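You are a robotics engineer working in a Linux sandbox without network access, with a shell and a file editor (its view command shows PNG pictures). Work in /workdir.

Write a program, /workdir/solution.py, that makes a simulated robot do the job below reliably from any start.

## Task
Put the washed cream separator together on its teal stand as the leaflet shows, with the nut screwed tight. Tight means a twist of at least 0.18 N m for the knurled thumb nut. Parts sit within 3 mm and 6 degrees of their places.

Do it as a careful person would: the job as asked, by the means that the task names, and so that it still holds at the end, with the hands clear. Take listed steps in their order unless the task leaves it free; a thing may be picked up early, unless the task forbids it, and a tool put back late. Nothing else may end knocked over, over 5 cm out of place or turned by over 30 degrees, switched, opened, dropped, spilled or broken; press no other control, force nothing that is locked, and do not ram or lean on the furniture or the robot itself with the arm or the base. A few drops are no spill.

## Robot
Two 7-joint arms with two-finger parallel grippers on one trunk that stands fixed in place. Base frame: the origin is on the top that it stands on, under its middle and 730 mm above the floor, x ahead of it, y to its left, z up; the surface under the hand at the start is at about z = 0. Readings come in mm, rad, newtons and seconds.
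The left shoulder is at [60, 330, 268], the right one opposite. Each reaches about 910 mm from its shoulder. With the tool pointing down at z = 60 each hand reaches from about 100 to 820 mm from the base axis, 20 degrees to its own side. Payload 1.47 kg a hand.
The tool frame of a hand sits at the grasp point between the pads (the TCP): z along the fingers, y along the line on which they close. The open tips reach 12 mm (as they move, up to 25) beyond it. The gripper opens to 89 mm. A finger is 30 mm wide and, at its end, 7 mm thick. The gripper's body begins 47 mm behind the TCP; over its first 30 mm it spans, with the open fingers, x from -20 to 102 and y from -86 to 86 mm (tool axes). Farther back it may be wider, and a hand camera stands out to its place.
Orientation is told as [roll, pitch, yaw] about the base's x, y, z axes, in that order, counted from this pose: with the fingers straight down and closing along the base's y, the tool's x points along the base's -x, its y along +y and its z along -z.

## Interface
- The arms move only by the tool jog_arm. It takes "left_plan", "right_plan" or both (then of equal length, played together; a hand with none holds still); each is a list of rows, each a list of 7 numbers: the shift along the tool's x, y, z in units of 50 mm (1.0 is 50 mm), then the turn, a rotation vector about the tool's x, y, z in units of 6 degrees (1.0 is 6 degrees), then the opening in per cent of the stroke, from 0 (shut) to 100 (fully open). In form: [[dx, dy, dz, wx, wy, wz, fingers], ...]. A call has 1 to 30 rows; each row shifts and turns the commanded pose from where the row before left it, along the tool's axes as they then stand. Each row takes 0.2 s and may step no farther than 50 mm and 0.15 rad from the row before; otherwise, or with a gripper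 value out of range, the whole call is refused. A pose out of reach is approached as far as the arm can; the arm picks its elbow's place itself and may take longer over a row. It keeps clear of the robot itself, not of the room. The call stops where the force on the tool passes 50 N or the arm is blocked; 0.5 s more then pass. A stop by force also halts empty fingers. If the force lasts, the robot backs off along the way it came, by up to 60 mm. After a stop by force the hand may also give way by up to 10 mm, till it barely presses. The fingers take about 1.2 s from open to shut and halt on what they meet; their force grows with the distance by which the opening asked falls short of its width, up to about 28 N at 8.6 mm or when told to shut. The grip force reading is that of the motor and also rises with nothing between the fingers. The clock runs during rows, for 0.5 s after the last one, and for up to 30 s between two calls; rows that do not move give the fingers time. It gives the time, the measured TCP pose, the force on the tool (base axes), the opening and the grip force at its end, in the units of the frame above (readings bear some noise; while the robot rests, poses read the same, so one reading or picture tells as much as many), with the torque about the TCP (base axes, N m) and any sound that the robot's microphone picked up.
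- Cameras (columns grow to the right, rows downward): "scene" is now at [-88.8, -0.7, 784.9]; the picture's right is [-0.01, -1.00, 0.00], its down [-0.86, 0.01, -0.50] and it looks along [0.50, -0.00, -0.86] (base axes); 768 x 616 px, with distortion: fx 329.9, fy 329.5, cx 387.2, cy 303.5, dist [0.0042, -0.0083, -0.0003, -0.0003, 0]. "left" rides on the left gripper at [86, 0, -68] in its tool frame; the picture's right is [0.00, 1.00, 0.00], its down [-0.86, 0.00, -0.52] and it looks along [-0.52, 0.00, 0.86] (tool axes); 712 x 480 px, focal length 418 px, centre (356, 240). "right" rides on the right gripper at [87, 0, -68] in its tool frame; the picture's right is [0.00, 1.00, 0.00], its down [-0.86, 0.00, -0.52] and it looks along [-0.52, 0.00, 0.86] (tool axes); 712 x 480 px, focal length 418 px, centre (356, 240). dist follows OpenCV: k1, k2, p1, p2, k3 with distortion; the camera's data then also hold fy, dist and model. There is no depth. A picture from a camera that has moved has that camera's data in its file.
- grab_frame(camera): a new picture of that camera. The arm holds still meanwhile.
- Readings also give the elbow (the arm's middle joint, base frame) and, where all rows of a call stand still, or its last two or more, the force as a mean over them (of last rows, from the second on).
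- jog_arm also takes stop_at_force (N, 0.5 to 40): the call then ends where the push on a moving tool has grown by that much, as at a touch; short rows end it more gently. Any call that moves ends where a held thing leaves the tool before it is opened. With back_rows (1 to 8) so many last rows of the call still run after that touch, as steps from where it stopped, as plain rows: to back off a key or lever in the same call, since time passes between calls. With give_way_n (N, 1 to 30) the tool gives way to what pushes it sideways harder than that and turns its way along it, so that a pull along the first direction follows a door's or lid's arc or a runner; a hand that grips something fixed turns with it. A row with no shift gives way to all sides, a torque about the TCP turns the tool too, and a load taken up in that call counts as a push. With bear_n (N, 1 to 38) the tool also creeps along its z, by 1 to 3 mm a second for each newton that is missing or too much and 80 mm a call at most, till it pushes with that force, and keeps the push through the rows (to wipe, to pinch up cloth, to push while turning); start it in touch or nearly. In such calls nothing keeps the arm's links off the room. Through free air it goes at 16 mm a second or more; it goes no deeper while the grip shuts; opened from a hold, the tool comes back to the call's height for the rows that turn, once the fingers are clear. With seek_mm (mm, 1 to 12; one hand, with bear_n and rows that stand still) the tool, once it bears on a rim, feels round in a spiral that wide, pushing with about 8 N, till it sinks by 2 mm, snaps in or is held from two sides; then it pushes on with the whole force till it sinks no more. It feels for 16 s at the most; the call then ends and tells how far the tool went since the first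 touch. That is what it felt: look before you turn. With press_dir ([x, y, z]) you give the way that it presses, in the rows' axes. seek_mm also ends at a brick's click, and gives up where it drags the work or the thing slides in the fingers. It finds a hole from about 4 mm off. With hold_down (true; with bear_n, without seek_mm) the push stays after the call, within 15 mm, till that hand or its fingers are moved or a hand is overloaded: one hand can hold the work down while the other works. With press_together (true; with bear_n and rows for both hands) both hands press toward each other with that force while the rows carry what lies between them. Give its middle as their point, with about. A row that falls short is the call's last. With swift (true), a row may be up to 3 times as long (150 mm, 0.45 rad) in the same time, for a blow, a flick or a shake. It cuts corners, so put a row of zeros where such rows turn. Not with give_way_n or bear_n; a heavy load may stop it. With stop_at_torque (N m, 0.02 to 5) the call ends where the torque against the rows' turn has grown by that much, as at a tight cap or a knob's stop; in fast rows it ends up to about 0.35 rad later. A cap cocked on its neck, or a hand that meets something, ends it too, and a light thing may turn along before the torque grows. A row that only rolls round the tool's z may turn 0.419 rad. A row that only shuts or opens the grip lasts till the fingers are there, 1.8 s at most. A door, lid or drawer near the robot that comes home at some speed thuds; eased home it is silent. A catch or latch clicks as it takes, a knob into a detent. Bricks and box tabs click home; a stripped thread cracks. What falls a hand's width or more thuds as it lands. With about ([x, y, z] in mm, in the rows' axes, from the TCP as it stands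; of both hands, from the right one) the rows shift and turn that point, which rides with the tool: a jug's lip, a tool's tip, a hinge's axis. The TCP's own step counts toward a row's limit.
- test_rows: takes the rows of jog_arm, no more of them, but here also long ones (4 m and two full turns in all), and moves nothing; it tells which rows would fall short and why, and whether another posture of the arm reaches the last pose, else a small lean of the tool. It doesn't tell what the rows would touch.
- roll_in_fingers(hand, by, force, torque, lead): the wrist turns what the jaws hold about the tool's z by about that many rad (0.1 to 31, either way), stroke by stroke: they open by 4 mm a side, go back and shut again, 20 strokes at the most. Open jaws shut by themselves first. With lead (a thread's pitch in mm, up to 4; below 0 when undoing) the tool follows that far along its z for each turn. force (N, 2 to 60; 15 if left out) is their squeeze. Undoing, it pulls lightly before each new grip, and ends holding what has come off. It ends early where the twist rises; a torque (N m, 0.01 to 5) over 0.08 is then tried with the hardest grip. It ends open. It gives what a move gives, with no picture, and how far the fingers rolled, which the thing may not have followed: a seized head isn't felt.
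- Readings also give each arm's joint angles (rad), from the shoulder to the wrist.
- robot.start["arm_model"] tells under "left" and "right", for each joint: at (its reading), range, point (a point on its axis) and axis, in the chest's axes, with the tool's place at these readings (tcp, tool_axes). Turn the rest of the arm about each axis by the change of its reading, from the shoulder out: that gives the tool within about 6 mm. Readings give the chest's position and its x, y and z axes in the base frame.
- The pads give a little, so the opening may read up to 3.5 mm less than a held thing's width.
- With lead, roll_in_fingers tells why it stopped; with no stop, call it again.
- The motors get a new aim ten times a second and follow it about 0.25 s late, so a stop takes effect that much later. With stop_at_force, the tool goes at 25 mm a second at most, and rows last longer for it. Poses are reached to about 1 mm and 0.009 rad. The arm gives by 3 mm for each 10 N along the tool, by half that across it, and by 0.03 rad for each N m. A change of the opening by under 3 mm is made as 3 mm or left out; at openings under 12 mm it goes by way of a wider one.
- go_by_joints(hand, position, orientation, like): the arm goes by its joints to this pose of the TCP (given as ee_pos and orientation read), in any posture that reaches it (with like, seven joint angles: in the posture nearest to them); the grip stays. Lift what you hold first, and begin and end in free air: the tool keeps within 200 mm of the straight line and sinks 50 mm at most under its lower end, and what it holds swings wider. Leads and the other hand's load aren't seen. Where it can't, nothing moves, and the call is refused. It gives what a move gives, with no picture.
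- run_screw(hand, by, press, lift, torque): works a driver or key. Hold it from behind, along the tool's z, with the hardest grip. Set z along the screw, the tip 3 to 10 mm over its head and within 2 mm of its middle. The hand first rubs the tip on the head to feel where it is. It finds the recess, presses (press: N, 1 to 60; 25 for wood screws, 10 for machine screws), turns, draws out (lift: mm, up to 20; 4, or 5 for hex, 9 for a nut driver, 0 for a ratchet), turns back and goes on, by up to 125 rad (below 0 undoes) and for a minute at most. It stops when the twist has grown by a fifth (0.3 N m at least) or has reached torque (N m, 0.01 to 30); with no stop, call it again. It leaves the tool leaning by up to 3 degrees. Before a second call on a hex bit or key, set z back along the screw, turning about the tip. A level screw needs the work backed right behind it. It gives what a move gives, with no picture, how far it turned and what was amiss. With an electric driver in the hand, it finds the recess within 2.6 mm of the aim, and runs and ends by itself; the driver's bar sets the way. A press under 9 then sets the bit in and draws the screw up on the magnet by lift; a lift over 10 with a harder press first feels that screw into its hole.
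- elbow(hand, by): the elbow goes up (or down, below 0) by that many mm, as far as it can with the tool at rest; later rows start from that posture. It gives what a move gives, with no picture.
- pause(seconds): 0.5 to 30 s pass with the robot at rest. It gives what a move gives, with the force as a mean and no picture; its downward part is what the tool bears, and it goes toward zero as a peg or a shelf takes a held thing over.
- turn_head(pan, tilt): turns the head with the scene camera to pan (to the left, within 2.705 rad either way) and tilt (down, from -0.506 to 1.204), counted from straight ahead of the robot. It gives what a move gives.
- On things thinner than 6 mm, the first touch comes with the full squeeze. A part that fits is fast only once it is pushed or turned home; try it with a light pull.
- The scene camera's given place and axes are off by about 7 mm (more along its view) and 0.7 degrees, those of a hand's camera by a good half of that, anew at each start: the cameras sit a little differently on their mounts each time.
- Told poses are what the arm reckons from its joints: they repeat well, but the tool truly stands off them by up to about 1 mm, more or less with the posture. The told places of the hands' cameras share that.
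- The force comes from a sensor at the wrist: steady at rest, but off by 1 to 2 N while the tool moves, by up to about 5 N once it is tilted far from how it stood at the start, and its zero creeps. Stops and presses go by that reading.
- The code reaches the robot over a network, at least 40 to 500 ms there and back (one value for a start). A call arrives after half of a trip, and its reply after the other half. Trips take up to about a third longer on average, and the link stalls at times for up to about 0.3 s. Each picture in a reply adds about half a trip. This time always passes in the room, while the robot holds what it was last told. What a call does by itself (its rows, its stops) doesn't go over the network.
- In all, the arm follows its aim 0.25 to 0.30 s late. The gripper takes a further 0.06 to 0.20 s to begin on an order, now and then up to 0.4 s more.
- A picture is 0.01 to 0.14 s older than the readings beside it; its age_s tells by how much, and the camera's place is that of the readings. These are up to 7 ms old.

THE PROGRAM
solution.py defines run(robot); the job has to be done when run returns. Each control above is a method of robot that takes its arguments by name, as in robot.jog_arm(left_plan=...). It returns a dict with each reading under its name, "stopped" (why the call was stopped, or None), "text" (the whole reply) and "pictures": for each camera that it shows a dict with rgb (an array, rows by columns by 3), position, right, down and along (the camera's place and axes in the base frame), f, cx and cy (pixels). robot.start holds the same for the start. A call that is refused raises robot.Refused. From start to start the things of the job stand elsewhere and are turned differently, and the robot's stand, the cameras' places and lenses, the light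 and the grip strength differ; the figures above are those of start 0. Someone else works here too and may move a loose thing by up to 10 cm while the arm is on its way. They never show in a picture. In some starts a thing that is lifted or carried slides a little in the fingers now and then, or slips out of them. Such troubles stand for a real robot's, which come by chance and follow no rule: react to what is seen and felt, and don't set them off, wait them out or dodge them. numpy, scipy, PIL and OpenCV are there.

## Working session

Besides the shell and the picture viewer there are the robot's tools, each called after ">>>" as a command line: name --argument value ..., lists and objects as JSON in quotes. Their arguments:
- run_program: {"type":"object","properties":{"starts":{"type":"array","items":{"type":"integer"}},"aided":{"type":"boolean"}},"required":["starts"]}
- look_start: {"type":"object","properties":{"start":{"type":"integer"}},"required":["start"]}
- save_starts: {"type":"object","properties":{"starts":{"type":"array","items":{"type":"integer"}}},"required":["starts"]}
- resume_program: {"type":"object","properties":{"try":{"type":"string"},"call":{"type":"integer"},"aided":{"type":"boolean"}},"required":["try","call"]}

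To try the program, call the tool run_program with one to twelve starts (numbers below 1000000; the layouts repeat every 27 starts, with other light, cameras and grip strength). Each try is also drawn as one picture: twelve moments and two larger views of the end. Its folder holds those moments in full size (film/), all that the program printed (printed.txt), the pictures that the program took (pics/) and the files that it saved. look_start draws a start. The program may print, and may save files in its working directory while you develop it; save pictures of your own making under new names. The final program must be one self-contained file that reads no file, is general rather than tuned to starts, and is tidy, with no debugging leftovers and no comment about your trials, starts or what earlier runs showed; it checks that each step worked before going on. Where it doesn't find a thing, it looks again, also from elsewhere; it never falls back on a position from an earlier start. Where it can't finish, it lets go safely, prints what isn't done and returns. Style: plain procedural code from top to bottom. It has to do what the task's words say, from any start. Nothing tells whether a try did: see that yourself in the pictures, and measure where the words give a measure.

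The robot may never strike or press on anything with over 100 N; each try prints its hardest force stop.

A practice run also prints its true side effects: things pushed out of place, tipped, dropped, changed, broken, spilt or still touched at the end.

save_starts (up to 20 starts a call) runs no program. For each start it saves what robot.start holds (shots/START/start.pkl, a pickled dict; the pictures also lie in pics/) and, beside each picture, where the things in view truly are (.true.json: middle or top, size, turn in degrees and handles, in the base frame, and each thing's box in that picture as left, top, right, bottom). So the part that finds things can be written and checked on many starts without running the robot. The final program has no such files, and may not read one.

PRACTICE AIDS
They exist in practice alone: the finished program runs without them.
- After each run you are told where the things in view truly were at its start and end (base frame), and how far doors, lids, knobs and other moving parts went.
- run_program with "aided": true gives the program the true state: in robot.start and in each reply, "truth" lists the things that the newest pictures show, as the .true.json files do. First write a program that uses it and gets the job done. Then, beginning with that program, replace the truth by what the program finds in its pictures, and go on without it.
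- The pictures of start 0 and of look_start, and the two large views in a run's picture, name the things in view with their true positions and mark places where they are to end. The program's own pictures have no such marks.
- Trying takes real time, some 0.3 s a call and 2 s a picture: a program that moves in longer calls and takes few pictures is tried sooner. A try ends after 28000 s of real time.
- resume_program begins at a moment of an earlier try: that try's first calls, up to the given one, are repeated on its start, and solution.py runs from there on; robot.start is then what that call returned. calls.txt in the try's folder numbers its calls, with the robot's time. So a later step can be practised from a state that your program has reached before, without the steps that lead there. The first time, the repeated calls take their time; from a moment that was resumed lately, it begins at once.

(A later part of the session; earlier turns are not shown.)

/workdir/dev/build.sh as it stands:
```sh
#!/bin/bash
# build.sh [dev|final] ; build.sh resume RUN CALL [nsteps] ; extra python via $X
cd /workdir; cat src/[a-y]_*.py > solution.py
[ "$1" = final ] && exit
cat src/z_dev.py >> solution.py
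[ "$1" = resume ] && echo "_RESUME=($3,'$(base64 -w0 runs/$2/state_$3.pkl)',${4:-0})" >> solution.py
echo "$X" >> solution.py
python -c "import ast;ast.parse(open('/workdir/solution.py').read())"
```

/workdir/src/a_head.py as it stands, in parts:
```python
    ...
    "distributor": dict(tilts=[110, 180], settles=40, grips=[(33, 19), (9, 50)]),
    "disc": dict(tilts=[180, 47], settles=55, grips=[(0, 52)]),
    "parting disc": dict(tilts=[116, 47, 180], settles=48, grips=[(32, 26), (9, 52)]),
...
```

```bash
cd /workdir && cat src/b_geometry.py src/c_vision.py; ls runs | tail -5
```

```text
state = {}


# ---------------------------------------------------------------- geometry

def unit(vectors):
    return vectors / (np.linalg.norm(vectors, axis=-1, keepdims=True) + 1e-12)


def toward(angle):
    """The level direction with this bearing."""
    angle = np.radians(angle)
    return np.stack([np.cos(angle), np.sin(angle), 0 * angle], -1)


def bearing(vector):
    return np.degrees(np.arctan2(vector[1], vector[0]))


def wrapped(angle):
    return (angle + 180) % 360 - 180


def apart(first, second):
    """The level distance between two points."""
    return np.hypot(first[0] - second[0], first[1] - second[1])


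def at_height(point, height):
    return np.array([point[0], point[1], height], float)


def turn(vector):
    return cv2.Rodrigues(np.radians(np.array(vector, float)))[0]


def leaning(direction, angle):
    """The turn that tips an upright thing toward a bearing."""
    return turn(angle * toward(direction + 90))


def tilt_of(pose):
    return np.degrees(np.arctan2(np.hypot(*pose[1][:2, 2]), pose[1][2, 2]))


def pointing_down(yaw):
    return turn(yaw * UP) @ FINGERS_DOWN


def placed(pose, points):
    return pose[0] + points @ pose[1].T


def chained(first, second):
    return placed(first, second[0]), first[1] @ second[1]


def inverse(pose):
    return -pose[0] @ pose[1], pose[1].T


def nudged(pose, change, pivot=None):
    """The pose, shifted along and turned about its own axes, or those of a pivot."""
    pivot = pivot or pose
    return chained(chained(pivot, (np.array(change[:3], float), turn(change[3:]))), chained(inverse(pivot), pose))


def finger_reach(width):
    """How far the fingertips stand beyond the TCP at this opening."""
    return np.sqrt(55 ** 2 - (width / 2 - 9) ** 2) - 30


# ---------------------------------------------------------------- pictures

def make_view(camera, picture):
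    """Prepares a picture: its smoothed colours, their hues and the directions of its edges."""
    rgb = cv2.GaussianBlur(np.asarray(picture["rgb"], np.float32), (0, 0), 0.8)
    shade = np.log(rgb + 25)
    slope = (cv2.Sobel(shade, -1, 1, 0) + 1j * cv2.Sobel(shade, -1, 0, 1)) / 8
    axes = Rotation.from_matrix([picture["right"], picture["down"], picture["along"]]).as_matrix().T
    return {"camera": camera, "pose": (np.array(picture["position"], float), axes), "rgb": rgb,
            "focal": picture["f"], "centre": picture["cx"] - 0.5 + 1j * (picture["cy"] - 0.5),
            "edges": (slope ** 2).sum(2) / ((abs(slope) ** 2).sum(2) + 0.0012),
            "hues": (rgb + 2) / (rgb + 2).sum(2, keepdims=True), "glare": rgb.max(2) > 245,
            "free": np.pad(np.full(np.subtract(rgb.shape[:2], 6), 2000, np.float32), 3)}


def camera_pose(view, change=0.0):
    return nudged(view["pose"], state["mount"][view["camera"]] + change)


def project(view, points, change=0.0):
    """The pixels of points, as complex numbers: column + i row."""
    eye, axes = camera_pose(view, change)
    local = (points - eye) @ axes
    return (local[..., 0] + 1j * local[..., 1]) / np.maximum(local[..., 2], 1) * view["focal"] + view["centre"]


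def depth(view, points):
    eye, axes = camera_pose(view)
    return points @ axes[:, 2] - eye @ axes[:, 2]


def covered(view, corners):
    """The view without all that lies behind the body with these corners."""
    pixels = project(view, corners)
    hull = cv2.convexHull(np.int32(np.c_[pixels.real, pixels.imag]))
    body = cv2.fillConvexPoly(np.full_like(view["free"], 2000), hull, float(depth(view, corners).mean()))
    return {**view, "free": np.minimum(view["free"], body)}


def without_fingers(view, tool, width):
    tip, pad = finger_reach(width), width / 2
    for side in (-1, 1):
        for inner, outer, front, back in ((-1, 14, 1, -38), (-6, 38, -36, -65)):
            corners = product((-16, 16), (side * (pad + inner), side * (pad + outer)), (tip + front, tip + back))
            view = covered(view, placed(tool, np.array(list(corners))))
    return view


def look(camera):
    view = make_view(camera, command("grab_frame", camera=camera)["pictures"][camera])
    return view if camera == "scene" else without_fingers(view, tool_pose(camera), opening(camera))


def pixels_of(view, points):
    """The rows and columns of points, and which of them are in the picture and not covered."""
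    pixels, (rows, columns) = project(view, points) + 0.5 + 0.5j, view["free"].shape
    index = np.clip(pixels.imag, 0, rows - 1).astype(int), np.clip(pixels.real, 0, columns - 1).astype(int)
    return index, abs(depth(view, points)) < view["free"][index]


# ---------------------------------------------------------------- what a model looks like

def walls_of(model):
    """The straight pieces of the cross-sections, each as two radii and heights."""
    walls = [(r0, h0 + foot, r1, h1 + foot) for shape, foot in model if shape in PROFILES
             for (r0, h0), (r1, h1) in zip(PROFILES[shape], PROFILES[shape][1:])]
    return np.array(walls, float).reshape(-1, 4)


def corners_of(walls):
    """The ends of walls, but for those where one runs smoothly into the next."""
    slopes = unit(walls[:, 2:] - walls[:, :2])
    smooth = (walls[1:, :2] == walls[:-1, 2:]).all(1) & ((slopes[1:] * slopes[:-1]).sum(1) > 0.99)
    return sorted(set(map(tuple, walls.reshape(-1, 2))) - set(map(tuple, walls[1:][smooth, :2])))


def radius_of(model):
    return walls_of(model)[:, ::2].max()


def rims(model):
    """Points on all circles of a model."""
    return np.vstack([radius * toward(np.arange(0, 360, 15)) + height * UP
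                      for radius, height in walls_of(model).reshape(-1, 2)])


def boxes_of(model):
    """The boxes of a model, each as its middle and its three half sides."""
    return [(middle + foot * UP, (turn((0, pitch, 0)) * halves).T)
            for shape, foot in model for middle, halves, pitch in BOXES.get(shape, [])]


def faces_of(model, eye):
    """The faces of the boxes that are turned to the eye, each as its middle and two half sides."""
    return [(middle + side * out, first, second) for middle, sides in boxes_of(model)
            for (out, first, second), side in product(permutations(sides), (-1, 1))
            if side * out @ (eye - middle - side * out) > 0]


def unhidden(model, points, eye):
    """Tells which points a model leaves in view of the eye."""
    r0, h0, r1, h1 = walls_of(model).T[..., None]
    h1 = h1 + 0.01 * (h1 == h0)
    flare = (r1 - r0) / (h1 - h0)
    (x, y, z), (dx, dy, dz) = points.T, unit(eye - points).T
    radius = r0 + flare * (z - h0)
    a = dx ** 2 + dy ** 2 - (flare * dz) ** 2 + 1e-12
    b = x * dx + y * dy - radius * flare * dz
    square = b ** 2 - a * (x ** 2 + y ** 2 - radius ** 2)
    seen = np.ones(len(points), bool)
    for sign in (-1, 1):
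        way = (sign * np.sqrt(abs(square)) - b) / a
        height = z + way * dz
        seen &= ~((square > 0) & (way > 0.8) & ((height - h0) * (height - h1) <= 0)).any(0)
    for middle, sides in boxes_of(model):
        start, ray = np.array([points - middle, unit(eye - points)]) @ np.linalg.inv(sides)
        enters, leaves = np.sort([(side - start) / (ray + 1e-12) for side in (-1, 1)], axis=0)
        seen &= leaves.min(1) < np.maximum(enters.max(1), 0.8)
    return seen


def outline(model, eye, spacing, among):
    """Points on the edges that a model shows to the eye, and the directions of the edges there."""
    walls, points, tangents = walls_of(model), [], []
    for radius, height in corners_of(walls):
        angles = np.linspace(0, 360, int(30 * radius ** 0.5 / spacing), endpoint=False)
        points.append(radius * toward(angles) + height * UP)
        tangents.append(toward(angles + 90))
    lines = [(centre + side * first - second, centre + side * first + second)
             for centre, first, second in faces_of(model, eye) for side in (-1, 1)]
    for r0, h0, r1, h1 in walls[walls[:, 1] != walls[:, 3]]:
        cosine = (r0 + (r1 - r0) * (eye[2] - h0) / (h1 - h0)) / (np.hypot(*eye[:2]) + 1e-6)
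        for side in (-1, 1) if abs(cosine) < 1 else ():
            flank = toward(bearing(eye) + side * np.degrees(np.arccos(cosine)))
            lines.append((r0 * flank + h0 * UP, r1 * flank + h1 * UP))
    for first, last in lines:
        count = int(np.linalg.norm(last - first) / spacing)
        points.append(np.linspace(first, last, count + 2)[1:-1])
        tangents.append(np.tile(unit(last - first), (count, 1)))
    points, tangents = np.vstack(points), np.vstack(tangents)
    seen = unhidden([*model, *among], points, eye)
    return points[seen], tangents[seen]


def skin(model, eye, among):
    """Points on the faces that a model shows to the eye, and their hues."""
    points, hues = [], []
    for piece in model:
        for r0, h0, r1, h1 in walls_of([piece]):
            count = int(np.sqrt(np.hypot(r1 - r0, h1 - h0) * (r0 + r1)) / 2) + 3
            points += list((r0 + r1) / 2 * toward(np.arange(count) * 360 / count) + (h0 + h1) / 2 * UP)
        points += [centre + share * first for centre, first, _ in faces_of([piece], eye) for share in (-0.6, 0.6)]
        hues += [HUES[piece[0]]] * (len(points) - len(hues))
    seen = unhidden([*model, *among], np.array(points), eye)
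    return np.array(points)[seen], np.array(hues)[seen]


# ---------------------------------------------------------------- matching models to pictures

def likeness(view, model, pose, shifts=np.zeros((1, 3)), among=()):
    """How well hues and edges agree with the model, from 0 to 1, for each shift of its pose."""
    eye = placed(inverse(pose), camera_pose(view)[0])
    points, hues = skin(model, eye, among)
    index, seen = pixels_of(view, placed(pose, points) + shifts[:, None])
    seen &= ~view["glare"][index]
    miss = np.linalg.norm(view["hues"][index] - hues, axis=2) / (0.07 + 0.2 * np.linalg.norm(hues - 1 / 3, axis=1))
    scores = (seen / (1 + miss ** 4)).sum(1) / np.maximum(seen.sum(1), 1)
    scores[scores < 0.25] = 0
    if scores.any():
        points, tangents = outline(model, eye, 4, among)
        index, seen = pixels_of(view, placed(pose, points) + shifts[scores > 0, None])
        agreement = (view["edges"][index] * edge_normals(view, pose, points, tangents).conj() ** 2).real
        scores[scores > 0] *= (agreement * seen).sum(1) / np.maximum(seen.sum(1), 0.6 * len(points) + 1)
    return scores


def edge_normals(view, pose, points, tangents):
    along = project(view, placed(pose, points + 0.1 * tangents)) - project(view, placed(pose, points))
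    return 1j * along / (abs(along) + 1e-9)


def grid(step, *reaches):
    """Shifts in steps, up to so far either way along x, y and z."""
    return np.array(list(product(*[np.arange(-reach, reach + step / 2, step) for reach in reaches])), float)


def best_match(views, model, poses, shifts=np.zeros((1, 3)), among=()):
    """The likeness and the pose of the best among all shifts of these poses."""
    scores = np.mean([[likeness(view, model, pose, shifts, among) for pose in poses] for view in views], 0)
    which, shift = np.unravel_index(scores.argmax(), scores.shape)
    return scores.max(), (poses[which][0] + shifts[shift], poses[which][1])


def paired_edges(view, model, pose, width, change, among):
    """Pairs points of the outline with edges of the picture within so many pixels."""
    points, tangents = outline(model, placed(inverse(pose), camera_pose(view, change)[0]), 2, among)
    normals = edge_normals(view, pose, points, tangents)
    offsets = np.arange(-width, width + 0.1, 0.2)
    across = project(view, placed(pose, points), change)[:, None] + normals[:, None] * offsets
    before, after = [cv2.remap(view["rgb"], np.float32(side.real), np.float32(side.imag), cv2.INTER_CUBIC)
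                     for side in (across - 0.6 * normals[:, None], across + 0.6 * normals[:, None])]
    contrast = np.linalg.norm(after - before, axis=2)
    peaks = contrast[:, 1:-1] * (contrast[:, 1:-1] >= np.maximum(contrast[:, :-2], contrast[:, 2:]))
    best, each = (np.sqrt(peaks) * np.exp(-(offsets[1:-1] / width) ** 2)).argmax(1), np.arange(len(points))
    good = pixels_of(view, placed(pose, points))[1] & (peaks[each, best] > 5)
    return points[good], normals[good], across[each, best + 1][good]


def refined(views, model, pose, spread, mount_spread=(0,) * 6, widths=(5, 3, 2, 2), among=(), pivot=None):
    """Fits a model to the edges in the views.

    The spreads tell how far its pose and the camera's mount may be off, along and about their axes.
    """
    spreads, values = np.array([*spread, *mount_spread], float), np.zeros(12)
    free = np.flatnonzero(spreads)

    def misses(trial, pairs):
        return np.concatenate([
            ((project(view, placed(nudged(pose, trial[:6], pivot), points), trial[6:]) - pixels) * normals.conj()).real
            for view, (points, normals, pixels) in zip(views, pairs)])

    for width in widths:
        pairs = [paired_edges(view, model, nudged(pose, values[:6], pivot), width, values[6:], among)
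                 for view in views]
        miss, prior, step = misses(values, pairs), 2 / spreads[free] ** 2, np.zeros(len(free))
        slopes = np.array([misses(trial, pairs) - miss for trial in values + 0.01 * np.eye(12)[free]]) / 0.01
        for _ in range(15):
            weighted = slopes / (1 + ((miss + step @ slopes) * 5 / width) ** 2)
            step = -np.linalg.solve(weighted @ slopes.T + np.diag(prior), weighted @ miss + prior * values[free])
        values[free] += step
    state["mount"][views[0]["camera"]] += values[6:]
    return nudged(pose, values[:6], pivot)


def plainest(view, model, poses, margin, among=()):
    """The likeness and the pose of the first of these poses, unless a later one is more alike by the margin."""
    scores = np.array([likeness(view, model, pose, among=among)[0] for pose in poses])
    best = np.argmax(scores - margin * np.arange(len(poses)))
    return scores[best], poses[best]


def by_score(entry):
    return -entry[0]


def showing(views, model, pose):
    return [view for view in views if pixels_of(view, placed(pose, rims(model)))[1].mean() > 0.6]


def sightings(views, model, stances, middle, reach, step):
    """Where, around a middle, a model seems to be in one of these stances, as (likeness, pose), the best first."""
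    found, shifts = [], grid(step, 15 * step, 15 * step, 0)
    tiles = at_height(middle, 0) + grid(30 * step, reach, reach, 0)
    for view in views:
        near = pixels_of(view, stances[0][0] + tiles[:, None] + shifts[::30])[1].any(1)
        found += [best_match([view], model, [(tile + spot, axes) for spot, axes in stances], shifts)
                  for tile in tiles[near] if apart(tile, middle) <= reach]
    found.sort(key=by_score)
    found, size = [entry for entry in found if entry[0] > 0.2], radius_of(model)
    return [(score, pose) for rank, (score, pose) in enumerate(found)
            if all(apart(pose[0], other[0]) > 1.5 * size for _, other in found[:rank])]
070_start5005
071_start120
072_start120
073_start5005
074_start5005
```

```bash
cd /workdir && sed -i 's/"disc": dict(tilts=\[180, 47\]/"disc": dict(tilts=[180, 47, 135]/' src/a_head.py && grep -n '"disc": dict(tilts' src/a_head.py && dev/build.sh final && python dev/names.py | grep -v shadows; wc -l solution.py; cp -r src dev/src_bak8 2>/dev/null; ls dev | head -80
```

```text
87:    "disc": dict(tilts=[180, 47, 135], settles=55, grips=[(0, 52)]),
unused set()
long []
1383 solution.py
a.png
arm.py
b.png
build.sh
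c.png
cal005.pkl
e.py
ed.py
fall.py
final_045.py
final_062.py
geo.py
holds.py
insp.py
last.sh
layouts.py
leaf.pkl
leaf.py
lg.sh
lib0.py
lib1.py
lp.py
m0.png
m1.png
m2.png
measure.py
mont.py
names.py
o.png
slides.py
src_bak1
src_bak2
src_bak3
src_bak4
src_bak5
src_bak6
src_bak7
src_bak8
sum.py
t.py
t1.py
tapstat.py
tri.py
v.py
x_disc.py
x_drop.py
x_fall.py
x_flat.py
x_left.py
x_peek.py
x_press.py
x_spout.py
x_tap.py
```

>>> run_program --starts '[5014]'

```text
start 5014: the program ran to its end; ended at 1133 s after 509 calls; force stops 0; side effects: none; picture: runs/075_start5014/film.png
truly, at the start (base frame, mm): separator stand middle [429.0, -73.0, 96.0], turned 135.0 degrees; rubber bowl seal middle [641.0, -71.0, 28.0], turned 135.0 degrees; milk distributor middle [704.0, -133.0, 35.0], turned 135.0 degrees; cone disc middle [766.0, -195.0, 36.0], turned 135.0 degrees; cone disc middle [829.0, -257.0, 36.0], turned 135.0 degrees; cone disc middle [567.0, -146.0, 36.0], turned 135.0 degrees; cone disc middle [630.0, -208.0, 36.0], turned 135.0 degrees; cone disc middle [692.0, -270.0, 36.0], turned 135.0 degrees; cone disc middle [493.0, -221.0, 36.0], turned 135.0 degrees; cone disc middle [556.0, -282.0, 36.0], turned 135.0 degrees; cone disc middle [619.0, -344.0, 36.0], turned 135.0 degrees; brass parting disc middle [681.0, -406.0, 44.0], turned 135.0 degrees; bowl hood middle [755.0, -331.0, 45.0], turned 135.0 degrees; skim milk pan middle [259.0, 18.0, 41.0], turned -45.0 degrees; cream pan middle [374.0, 116.0, 30.0], turned -25.0 degrees; float chamber middle [256.0, 308.0, 32.0], turned 135.0 degrees
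truly, at the end (base frame, mm): separator stand middle [429.0, -73.0, 96.0], turned 135.0 degrees; skim milk pan middle [458.0, -78.0, 125.0], turned -10.0 degrees; cream pan middle [416.0, -46.0, 166.0], turned 115.0 degrees; float chamber middle [428.0, -73.0, 198.0], turned 136.0 degrees; milk tank middle [428.0, -72.0, 253.0], turned 135.0 degrees; tank stopper middle [418.0, -62.0, 268.0], turned 135.0 degrees; separator leaflet middle [448.0, -508.0, 133.0], turned 146.0 degrees
The separator is together and the nut is tight.
```

View /workdir/runs/075_start5014/film.png

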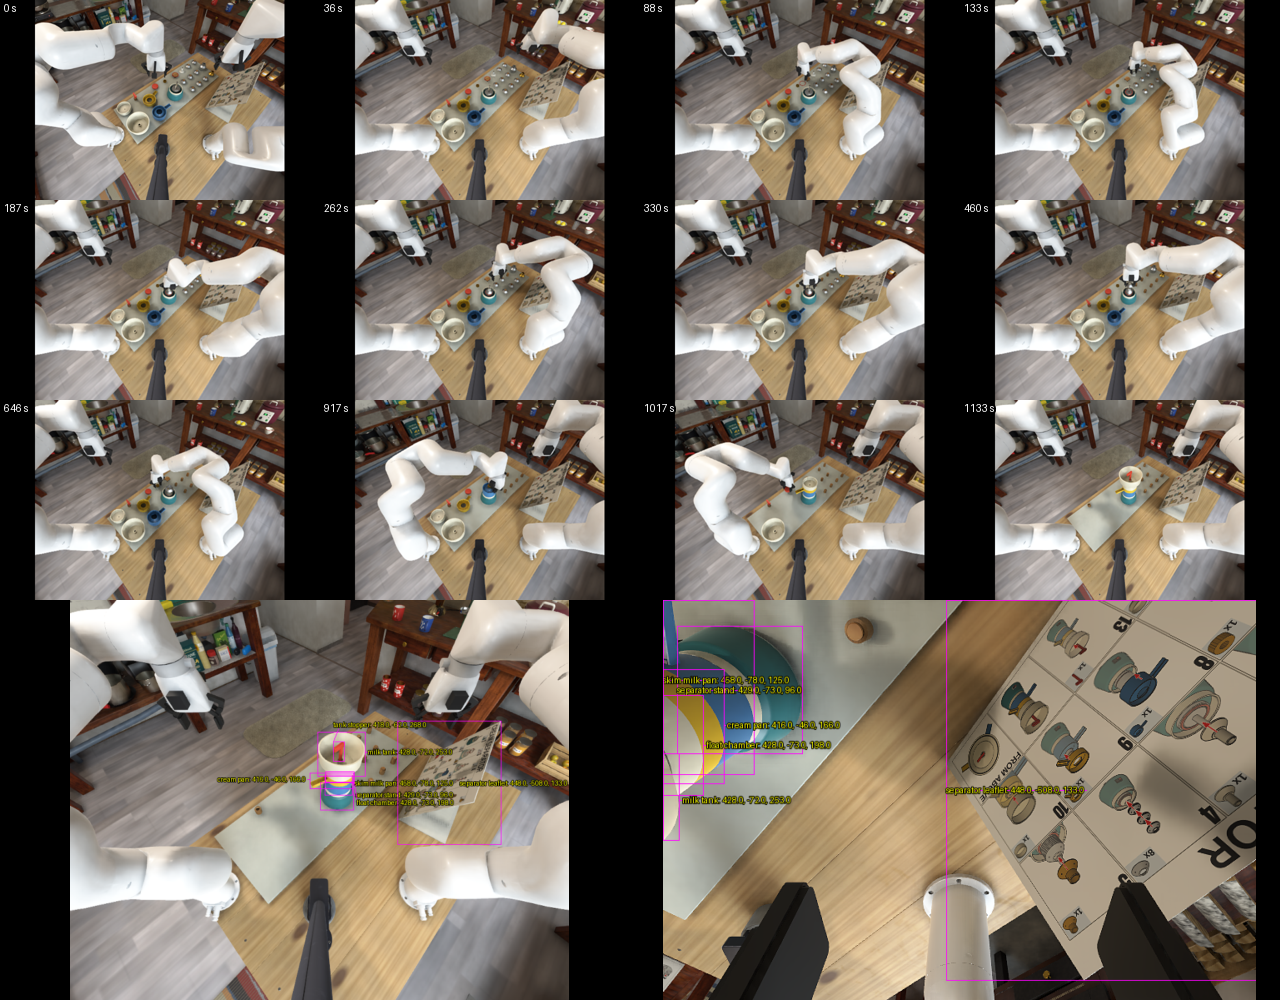

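>>> run_program --starts '[5015,5016,5017,5018,5019,5020,5021,5022,5023,5024,5025,5026]'

```text
start 5015: the program ran to its end; ended at 239 s after 83 calls; force stops 0; side effects: none; picture: runs/076_start5015/film.png
truly, at the start (base frame, mm): separator stand middle [432.0, -80.0, 96.0], turned 137.0 degrees; rubber bowl seal middle [644.0, -73.0, 28.0], turned 137.0 degrees; milk distributor middle [709.0, -133.0, 35.0], turned 137.0 degrees; cone disc middle [773.0, -193.0, 36.0], turned 137.0 degrees; cone disc middle [837.0, -253.0, 36.0], turned 137.0 degrees; cone disc middle [573.0, -150.0, 36.0], turned 137.0 degrees; cone disc middle [637.0, -210.0, 36.0], turned 137.0 degrees; cone disc middle [701.0, -270.0, 36.0], turned 137.0 degrees; cone disc middle [501.0, -226.0, 36.0], turned 137.0 degrees; cone disc middle [565.0, -286.0, 36.0], turned 137.0 degrees; cone disc middle [630.0, -346.0, 36.0], turned 137.0 degrees; brass parting disc middle [694.0, -406.0, 44.0], turned 137.0 degrees; bowl hood middle [766.0, -330.0, 45.0], turned 137.0 degrees; skim milk pan middle [260.0, 6.0, 41.0], turned -43.0 degrees; cream pan middle [372.0, 107.0, 30.0], turned -23.0 degrees; float chamber middle [250.0, 296.0, 32.0], turned 137.0 degrees
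truly, at the end (base frame, mm): separator stand middle [432.0, -80.0, 96.0], turned 137.0 degrees; rubber bowl seal middle [449.0, -90.0, 104.0], turned -56.0 degrees; milk distributor middle [709.0, -133.0, 35.0], turned 137.0 degrees; cone disc middle [773.0, -193.0, 36.0], turned 137.0 degrees; cone disc middle [837.0, -253.0, 36.0], turned 137.0 degrees; cone disc middle [573.0, -150.0, 36.0], turned 137.0 degrees; cone disc middle [637.0, -210.0, 36.0], turned 137.0 degrees; cone disc middle [701.0, -270.0, 36.0], turned 137.0 degrees; cone disc middle [501.0, -226.0, 36.0], turned 137.0 degrees; cone disc middle [565.0, -286.0, 36.0], turned 137.0 degrees; cone disc middle [630.0, -346.0, 36.0], turned 137.0 degrees; brass parting disc middle [694.0, -406.0, 44.0], turned 137.0 degrees; bowl hood middle [766.0, -330.0, 45.0], turned 137.0 degrees; skim milk pan middle [260.0, 6.0, 41.0], turned -43.0 degrees; cream pan middle [372.0, 107.0, 30.0], turned -23.0 degrees; float chamber middle [250.0, 296.0, 32.0], turned 137.0 degrees
Trying again: the seal is not in the fingers.
Stopped: the seal was not found. Not done: seal, distributor, disc, disc, disc, disc, disc, disc, disc, disc, parting disc, hood, nut, skim pan, cream pan, float chamber, float, tank, tap.

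start 5016: the program ran to its end; ended at 1197 s after 516 calls; force stops 0; side effects: none; picture: runs/076_start5016/film.png
truly, at the start (base frame, mm): separator stand middle [439.0, -72.0, 96.0], turned 134.0 degrees; rubber bowl seal middle [651.0, -76.0, 28.0], turned 134.0 degrees; milk distributor middle [712.0, -140.0, 35.0], turned 134.0 degrees; cone disc middle [772.0, -203.0, 36.0], turned 134.0 degrees; cone disc middle [833.0, -267.0, 36.0], turned 134.0 degrees; cone disc middle [575.0, -149.0, 36.0], turned 134.0 degrees; cone disc middle [636.0, -212.0, 36.0], turned 134.0 degrees; cone disc middle [697.0, -276.0, 36.0], turned 134.0 degrees; cone disc middle [499.0, -221.0, 36.0], turned 134.0 degrees; cone disc middle [560.0, -285.0, 36.0], turned 134.0 degrees; cone disc middle [621.0, -348.0, 36.0], turned 134.0 degrees; brass parting disc middle [682.0, -412.0, 44.0], turned 134.0 degrees; bowl hood middle [758.0, -339.0, 45.0], turned 134.0 degrees; skim milk pan middle [271.0, 23.0, 41.0], turned -46.0 degrees; cream pan middle [388.0, 118.0, 30.0], turned -26.0 degrees; float chamber middle [277.0, 314.0, 32.0], turned 134.0 degrees
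truly, at the end (base frame, mm): separator stand middle [439.0, -72.0, 96.0], turned 134.0 degrees; skim milk pan middle [469.0, -78.0, 125.0], turned -12.0 degrees; cream pan middle [428.0, -44.0, 166.0], turned 113.0 degrees; float chamber middle [439.0, -72.0, 198.0], turned 134.0 degrees; milk tank middle [438.0, -71.0, 253.0], turned 134.0 degrees; tank stopper middle [429.0, -61.0, 268.0], turned 134.0 degrees; separator leaflet middle [395.0, -538.0, 133.0], turned 123.0 degrees
The separator is together and the nut is tight.

start 5017: the program ran to its end; ended at 1029 s after 493 calls; force stops 0; side effects: none; picture: runs/076_start5017/film.png
truly, at the start (base frame, mm): separator stand middle [457.0, -89.0, 96.0], turned 134.0 degrees; rubber bowl seal middle [669.0, -92.0, 28.0], turned 134.0 degrees; milk distributor middle [730.0, -155.0, 35.0], turned 134.0 degrees; cone disc middle [791.0, -219.0, 36.0], turned 134.0 degrees; cone disc middle [853.0, -282.0, 36.0], turned 134.0 degrees; cone disc middle [594.0, -165.0, 36.0], turned 134.0 degrees; cone disc middle [655.0, -228.0, 36.0], turned 134.0 degrees; cone disc middle [716.0, -292.0, 36.0], turned 134.0 degrees; cone disc middle [518.0, -238.0, 36.0], turned 134.0 degrees; cone disc middle [579.0, -301.0, 36.0], turned 134.0 degrees; cone disc middle [641.0, -365.0, 36.0], turned 134.0 degrees; brass parting disc middle [702.0, -428.0, 44.0], turned 134.0 degrees; bowl hood middle [777.0, -355.0, 45.0], turned 134.0 degrees; skim milk pan middle [289.0, 6.0, 41.0], turned -46.0 degrees; cream pan middle [406.0, 101.0, 30.0], turned -26.0 degrees; float chamber middle [293.0, 296.0, 32.0], turned 134.0 degrees
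truly, at the end (base frame, mm): separator stand middle [457.0, -89.0, 96.0], turned 134.0 degrees; skim milk pan middle [486.0, -95.0, 125.0], turned -11.0 degrees; cream pan middle [445.0, -61.0, 166.0], turned 113.0 degrees; float chamber middle [457.0, -89.0, 198.0], turned 135.0 degrees; milk tank middle [457.0, -89.0, 253.0], turned 134.0 degrees; tank stopper middle [447.0, -79.0, 268.0], turned 134.0 degrees; separator leaflet middle [442.0, -500.0, 133.0], turned 134.0 degrees
The separator is together and the nut is tight.

start 5018: the program ran to its end; ended at 1130 s after 530 calls; force stops 0; side effects: none; picture: runs/076_start5018/film.png
truly, at the start (base frame, mm): separator stand middle [447.0, -95.0, 96.0], turned 134.0 degrees; rubber bowl seal middle [659.0, -98.0, 28.0], turned 134.0 degrees; milk distributor middle [721.0, -162.0, 35.0], turned 134.0 degrees; cone disc middle [782.0, -225.0, 36.0], turned 134.0 degrees; cone disc middle [843.0, -288.0, 36.0], turned 134.0 degrees; cone disc middle [584.0, -171.0, 36.0], turned 134.0 degrees; cone disc middle [645.0, -235.0, 36.0], turned 134.0 degrees; cone disc middle [707.0, -298.0, 36.0], turned 134.0 degrees; cone disc middle [509.0, -244.0, 36.0], turned 134.0 degrees; cone disc middle [570.0, -308.0, 36.0], turned 134.0 degrees; cone disc middle [631.0, -371.0, 36.0], turned 134.0 degrees; brass parting disc middle [692.0, -434.0, 44.0], turned 134.0 degrees; bowl hood middle [768.0, -361.0, 45.0], turned 134.0 degrees; skim milk pan middle [279.0, -1.0, 41.0], turned -46.0 degrees; cream pan middle [396.0, 95.0, 30.0], turned -26.0 degrees; float chamber middle [284.0, 289.0, 32.0], turned 134.0 degrees
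truly, at the end (base frame, mm): separator stand middle [447.0, -95.0, 96.0], turned 134.0 degrees; skim milk pan middle [477.0, -101.0, 125.0], turned -12.0 degrees; cream pan middle [436.0, -67.0, 166.0], turned 113.0 degrees; float chamber middle [447.0, -95.0, 198.0], turned 135.0 degrees; milk tank middle [448.0, -96.0, 253.0], turned 133.0 degrees; tank stopper middle [438.0, -86.0, 268.0], turned 135.0 degrees; separator leaflet middle [386.0, -477.0, 133.0], turned 124.0 degrees
Trying again: the cream pan is not in the fingers.
The separator is together and the nut is tight.

start 5019: the program ran to its end; ended at 1117 s after 508 calls; force stops 0; side effects: none; picture: runs/076_start5019/film.png
truly, at the start (base frame, mm): separator stand middle [443.0, -60.0, 96.0], turned 135.0 degrees; rubber bowl seal middle [656.0, -59.0, 28.0], turned 135.0 degrees; milk distributor middle [718.0, -121.0, 35.0], turned 135.0 degrees; cone disc middle [780.0, -183.0, 36.0], turned 135.0 degrees; cone disc middle [843.0, -246.0, 36.0], turned 135.0 degrees; cone disc middle [581.0, -134.0, 36.0], turned 135.0 degrees; cone disc middle [644.0, -196.0, 36.0], turned 135.0 degrees; cone disc middle [706.0, -258.0, 36.0], turned 135.0 degrees; cone disc middle [507.0, -208.0, 36.0], turned 135.0 degrees; cone disc middle [570.0, -270.0, 36.0], turned 135.0 degrees; cone disc middle [632.0, -332.0, 36.0], turned 135.0 degrees; brass parting disc middle [694.0, -394.0, 44.0], turned 135.0 degrees; bowl hood middle [768.0, -320.0, 45.0], turned 135.0 degrees; skim milk pan middle [274.0, 32.0, 41.0], turned -45.0 degrees; cream pan middle [389.0, 129.0, 30.0], turned -25.0 degrees; float chamber middle [273.0, 322.0, 32.0], turned 135.0 degrees
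truly, at the end (base frame, mm): separator stand middle [443.0, -60.0, 96.0], turned 135.0 degrees; skim milk pan middle [474.0, -66.0, 125.0], turned -11.0 degrees; cream pan middle [432.0, -32.0, 166.0], turned 114.0 degrees; float chamber middle [444.0, -61.0, 198.0], turned 136.0 degrees; milk tank middle [444.0, -61.0, 253.0], turned 134.0 degrees; tank stopper middle [434.0, -51.0, 268.0], turned 134.0 degrees; separator leaflet middle [352.0, -489.0, 133.0], turned 144.0 degrees
The separator is together and the nut is tight.

start 5020: the program ran to its end; ended at 1250 s after 502 calls; force stops 0; side effects: none; picture: runs/076_start5020/film.png
truly, at the start (base frame, mm): separator stand middle [425.0, -73.0, 96.0], turned 136.0 degrees; rubber bowl seal middle [637.0, -68.0, 28.0], turned 136.0 degrees; milk distributor middle [700.0, -128.0, 35.0], turned 136.0 degrees; cone disc middle [764.0, -189.0, 36.0], turned 136.0 degrees; cone disc middle [828.0, -249.0, 36.0], turned 136.0 degrees; cone disc middle [564.0, -144.0, 36.0], turned 136.0 degrees; cone disc middle [628.0, -204.0, 36.0], turned 136.0 degrees; cone disc middle [692.0, -265.0, 36.0], turned 136.0 degrees; cone disc middle [492.0, -220.0, 36.0], turned 136.0 degrees; cone disc middle [556.0, -280.0, 36.0], turned 136.0 degrees; cone disc middle [620.0, -341.0, 36.0], turned 136.0 degrees; brass parting disc middle [683.0, -402.0, 44.0], turned 136.0 degrees; bowl hood middle [756.0, -326.0, 45.0], turned 136.0 degrees; skim milk pan middle [253.0, 14.0, 41.0], turned -44.0 degrees; cream pan middle [366.0, 114.0, 30.0], turned -24.0 degrees; float chamber middle [245.0, 304.0, 32.0], turned 136.0 degrees
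truly, at the end (base frame, mm): separator stand middle [425.0, -73.0, 96.0], turned 136.0 degrees; skim milk pan middle [454.0, -79.0, 125.0], turned -9.0 degrees; cream pan middle [411.0, -47.0, 166.0], turned 116.0 degrees; float chamber middle [425.0, -75.0, 198.0], turned 136.0 degrees; milk tank middle [425.0, -74.0, 253.0], turned 136.0 degrees; tank stopper middle [415.0, -64.0, 268.0], turned 136.0 degrees; separator leaflet middle [404.0, -542.0, 133.0], turned 128.0 degrees
The separator is together and the nut is tight.

start 5021: the program ran to its end; ended at 1231 s after 541 calls; force stops 0; side effects: none; picture: runs/076_start5021/film.png
truly, at the start (base frame, mm): separator stand middle [434.0, -61.0, 96.0], turned 134.0 degrees; rubber bowl seal middle [646.0, -66.0, 28.0], turned 134.0 degrees; milk distributor middle [707.0, -130.0, 35.0], turned 134.0 degrees; cone disc middle [768.0, -193.0, 36.0], turned 134.0 degrees; cone disc middle [829.0, -257.0, 36.0], turned 134.0 degrees; cone disc middle [570.0, -139.0, 36.0], turned 134.0 degrees; cone disc middle [631.0, -202.0, 36.0], turned 134.0 degrees; cone disc middle [692.0, -266.0, 36.0], turned 134.0 degrees; cone disc middle [494.0, -211.0, 36.0], turned 134.0 degrees; cone disc middle [555.0, -275.0, 36.0], turned 134.0 degrees; cone disc middle [616.0, -339.0, 36.0], turned 134.0 degrees; brass parting disc middle [677.0, -402.0, 44.0], turned 134.0 degrees; bowl hood middle [753.0, -330.0, 45.0], turned 134.0 degrees; skim milk pan middle [267.0, 34.0, 41.0], turned -46.0 degrees; cream pan middle [385.0, 129.0, 30.0], turned -26.0 degrees; float chamber middle [273.0, 324.0, 32.0], turned 134.0 degrees
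truly, at the end (base frame, mm): separator stand middle [435.0, -61.0, 96.0], turned 134.0 degrees; skim milk pan middle [464.0, -67.0, 125.0], turned -12.0 degrees; cream pan middle [424.0, -33.0, 166.0], turned 112.0 degrees; float chamber middle [435.0, -61.0, 198.0], turned 134.0 degrees; milk tank middle [435.0, -61.0, 253.0], turned 138.0 degrees; tank stopper middle [425.0, -50.0, 268.0], turned 132.0 degrees; separator leaflet middle [341.0, -498.0, 76.0], turned 111.0 degrees
Trying again: the distributor is not in the fingers.
Trying again: the nut is not in the fingers.
The separator is together and the nut is tight.

start 5022: the program ran to its end; ended at 1245 s after 514 calls; force stops 0; side effects: none; picture: runs/076_start5022/film.png
truly, at the start (base frame, mm): separator stand middle [419.0, -65.0, 96.0], turned 137.0 degrees; rubber bowl seal middle [631.0, -57.0, 28.0], turned 137.0 degrees; milk distributor middle [695.0, -117.0, 35.0], turned 137.0 degrees; cone disc middle [760.0, -177.0, 36.0], turned 137.0 degrees; cone disc middle [824.0, -237.0, 36.0], turned 137.0 degrees; cone disc middle [559.0, -134.0, 36.0], turned 137.0 degrees; cone disc middle [624.0, -194.0, 36.0], turned 137.0 degrees; cone disc middle [688.0, -254.0, 36.0], turned 137.0 degrees; cone disc middle [488.0, -211.0, 36.0], turned 137.0 degrees; cone disc middle [552.0, -271.0, 36.0], turned 137.0 degrees; cone disc middle [616.0, -331.0, 36.0], turned 137.0 degrees; brass parting disc middle [681.0, -391.0, 44.0], turned 137.0 degrees; bowl hood middle [752.0, -314.0, 45.0], turned 137.0 degrees; skim milk pan middle [246.0, 21.0, 41.0], turned -43.0 degrees; cream pan middle [358.0, 122.0, 30.0], turned -23.0 degrees; float chamber middle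 [236.0, 311.0, 32.0], turned 137.0 degrees
truly, at the end (base frame, mm): separator stand middle [419.0, -64.0, 96.0], turned 137.0 degrees; skim milk pan middle [448.0, -69.0, 125.0], turned -8.0 degrees; cream pan middle [405.0, -37.0, 166.0], turned 117.0 degrees; float chamber middle [418.0, -63.0, 198.0], turned 139.0 degrees; milk tank middle [419.0, -64.0, 253.0], turned 137.0 degrees; tank stopper middle [409.0, -54.0, 268.0], turned 135.0 degrees; separator leaflet middle [384.0, -478.0, 133.0], turned 147.0 degrees
The separator is together and the nut is tight.

start 5023: the program ran to its end; ended at 255 s after 83 calls; force stops 0; side effects: none; picture: runs/076_start5023/film.png
truly, at the start (base frame, mm): separator stand middle [424.0, -71.0, 96.0], turned 135.0 degrees; rubber bowl seal middle [636.0, -71.0, 28.0], turned 135.0 degrees; milk distributor middle [699.0, -133.0, 35.0], turned 135.0 degrees; cone disc middle [761.0, -195.0, 36.0], turned 135.0 degrees; cone disc middle [823.0, -257.0, 36.0], turned 135.0 degrees; cone disc middle [562.0, -145.0, 36.0], turned 135.0 degrees; cone disc middle [624.0, -207.0, 36.0], turned 135.0 degrees; cone disc middle [687.0, -269.0, 36.0], turned 135.0 degrees; cone disc middle [488.0, -219.0, 36.0], turned 135.0 degrees; cone disc middle [550.0, -281.0, 36.0], turned 135.0 degrees; cone disc middle [612.0, -344.0, 36.0], turned 135.0 degrees; brass parting disc middle [675.0, -406.0, 44.0], turned 135.0 degrees; bowl hood middle [749.0, -332.0, 45.0], turned 135.0 degrees; skim milk pan middle [255.0, 21.0, 41.0], turned -45.0 degrees; cream pan middle [370.0, 118.0, 30.0], turned -25.0 degrees; float chamber middle [255.0, 311.0, 32.0], turned 135.0 degrees
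truly, at the end (base frame, mm): separator stand middle [424.0, -71.0, 96.0], turned 135.0 degrees; rubber bowl seal middle [430.0, -36.0, 104.0], turned -130.0 degrees; milk distributor middle [699.0, -133.0, 35.0], turned 135.0 degrees; cone disc middle [761.0, -195.0, 36.0], turned 135.0 degrees; cone disc middle [823.0, -257.0, 36.0], turned 135.0 degrees; cone disc middle [562.0, -145.0, 36.0], turned 135.0 degrees; cone disc middle [624.0, -207.0, 36.0], turned 135.0 degrees; cone disc middle [687.0, -269.0, 36.0], turned 135.0 degrees; cone disc middle [488.0, -219.0, 36.0], turned 135.0 degrees; cone disc middle [550.0, -281.0, 36.0], turned 135.0 degrees; cone disc middle [612.0, -344.0, 36.0], turned 135.0 degrees; brass parting disc middle [675.0, -406.0, 44.0], turned 135.0 degrees; bowl hood middle [749.0, -332.0, 45.0], turned 135.0 degrees; skim milk pan middle [255.0, 21.0, 41.0], turned -45.0 degrees; cream pan middle [370.0, 118.0, 30.0], turned -25.0 degrees; float chamber middle [255.0, 311.0, 32.0], turned 135.0 degrees
Trying again: the seal is not in the fingers.
Stopped: the seal was not found. Not done: seal, distributor, disc, disc, disc, disc, disc, disc, disc, disc, parting disc, hood, nut, skim pan, cream pan, float chamber, float, tank, tap.

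start 5024: the program ran to its end; ended at 1172 s after 518 calls; force stops 0; side effects: none; picture: runs/076_start5024/film.png
truly, at the start (base frame, mm): separator stand middle [440.0, -87.0, 96.0], turned 132.0 degrees; rubber bowl seal middle [652.0, -97.0, 28.0], turned 132.0 degrees; milk distributor middle [711.0, -162.0, 35.0], turned 132.0 degrees; cone disc middle [771.0, -227.0, 36.0], turned 132.0 degrees; cone disc middle [830.0, -292.0, 36.0], turned 132.0 degrees; cone disc middle [574.0, -168.0, 36.0], turned 132.0 degrees; cone disc middle [634.0, -232.0, 36.0], turned 132.0 degrees; cone disc middle [693.0, -297.0, 36.0], turned 132.0 degrees; cone disc middle [497.0, -238.0, 36.0], turned 132.0 degrees; cone disc middle [556.0, -303.0, 36.0], turned 132.0 degrees; cone disc middle [616.0, -368.0, 36.0], turned 132.0 degrees; brass parting disc middle [675.0, -433.0, 44.0], turned 132.0 degrees; bowl hood middle [753.0, -362.0, 45.0], turned 132.0 degrees; skim milk pan middle [275.0, 12.0, 41.0], turned -48.0 degrees; cream pan middle [395.0, 104.0, 30.0], turned -28.0 degrees; float chamber middle [288.0, 302.0, 32.0], turned 132.0 degrees
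truly, at the end (base frame, mm): separator stand middle [440.0, -87.0, 96.0], turned 132.0 degrees; skim milk pan middle [470.0, -94.0, 125.0], turned -13.0 degrees; cream pan middle [430.0, -59.0, 166.0], turned 111.0 degrees; float chamber middle [440.0, -87.0, 198.0], turned 133.0 degrees; milk tank middle [441.0, -87.0, 253.0], turned 132.0 degrees; tank stopper middle [432.0, -77.0, 268.0], turned 131.0 degrees; separator leaflet middle [335.0, -473.0, 133.0], turned 155.0 degrees
Trying again: the tank is not in the fingers.
The separator is together and the nut is tight.

start 5025: the program ran to its end; ended at 1247 s after 518 calls; force stops 0; side effects: none; picture: runs/076_start5025/film.png
truly, at the start (base frame, mm): separator stand middle [453.0, -80.0, 96.0], turned 135.0 degrees; rubber bowl seal middle [665.0, -82.0, 28.0], turned 135.0 degrees; milk distributor middle [727.0, -144.0, 35.0], turned 135.0 degrees; cone disc middle [789.0, -207.0, 36.0], turned 135.0 degrees; cone disc middle [851.0, -270.0, 36.0], turned 135.0 degrees; cone disc middle [591.0, -155.0, 36.0], turned 135.0 degrees; cone disc middle [652.0, -218.0, 36.0], turned 135.0 degrees; cone disc middle [714.0, -281.0, 36.0], turned 135.0 degrees; cone disc middle [516.0, -229.0, 36.0], turned 135.0 degrees; cone disc middle [578.0, -292.0, 36.0], turned 135.0 degrees; cone disc middle [639.0, -354.0, 36.0], turned 135.0 degrees; brass parting disc middle [701.0, -417.0, 44.0], turned 135.0 degrees; bowl hood middle [776.0, -343.0, 45.0], turned 135.0 degrees; skim milk pan middle [284.0, 13.0, 41.0], turned -45.0 degrees; cream pan middle [400.0, 109.0, 30.0], turned -25.0 degrees; float chamber middle [286.0, 303.0, 32.0], turned 135.0 degrees
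truly, at the end (base frame, mm): separator stand middle [453.0, -80.0, 96.0], turned 135.0 degrees; skim milk pan middle [483.0, -86.0, 125.0], turned -10.0 degrees; cream pan middle [441.0, -53.0, 166.0], turned 114.0 degrees; float chamber middle [453.0, -81.0, 198.0], turned 135.0 degrees; milk tank middle [454.0, -81.0, 253.0], turned 135.0 degrees; tank stopper middle [444.0, -71.0, 268.0], turned 134.0 degrees; separator leaflet middle [479.0, -473.0, 133.0], turned 133.0 degrees
The separator is together and the nut is tight.

start 5026: the program ran to its end; ended at 1229 s after 578 calls; force stops 0; side effects: none; picture: runs/076_start5026/film.png
truly, at the start (base frame, mm): separator stand middle [432.0, -62.0, 96.0], turned 137.0 degrees; rubber bowl seal middle [644.0, -56.0, 28.0], turned 137.0 degrees; milk distributor middle [708.0, -117.0, 35.0], turned 137.0 degrees; cone disc middle [772.0, -177.0, 36.0], turned 137.0 degrees; cone disc middle [836.0, -237.0, 36.0], turned 137.0 degrees; cone disc middle [571.0, -133.0, 36.0], turned 137.0 degrees; cone disc middle [636.0, -193.0, 36.0], turned 137.0 degrees; cone disc middle [700.0, -253.0, 36.0], turned 137.0 degrees; cone disc middle [499.0, -209.0, 36.0], turned 137.0 degrees; cone disc middle [563.0, -269.0, 36.0], turned 137.0 degrees; cone disc middle [627.0, -330.0, 36.0], turned 137.0 degrees; brass parting disc middle [691.0, -390.0, 44.0], turned 137.0 degrees; bowl hood middle [764.0, -314.0, 45.0], turned 137.0 degrees; skim milk pan middle [259.0, 24.0, 41.0], turned -43.0 degrees; cream pan middle [372.0, 125.0, 30.0], turned -23.0 degrees; float chamber middle [251.0, 314.0, 32.0], turned 137.0 degrees
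truly, at the end (base frame, mm): separator stand middle [432.0, -62.0, 96.0], turned 137.0 degrees; skim milk pan middle [462.0, -68.0, 125.0], turned -10.0 degrees; cream pan middle [418.0, -36.0, 166.0], turned 116.0 degrees; float chamber middle [432.0, -63.0, 198.0], turned 136.0 degrees; milk tank middle [432.0, -63.0, 253.0], turned 135.0 degrees; tank stopper middle [421.0, -53.0, 268.0], turned 137.0 degrees; separator leaflet middle [475.0, -496.0, 133.0], turned 137.0 degrees
Trying again: the nut is not in the fingers.
Trying again: the float chamber is not in the fingers.
Trying again: the tap is not in the fingers.
The separator is together and the nut is tight.
```

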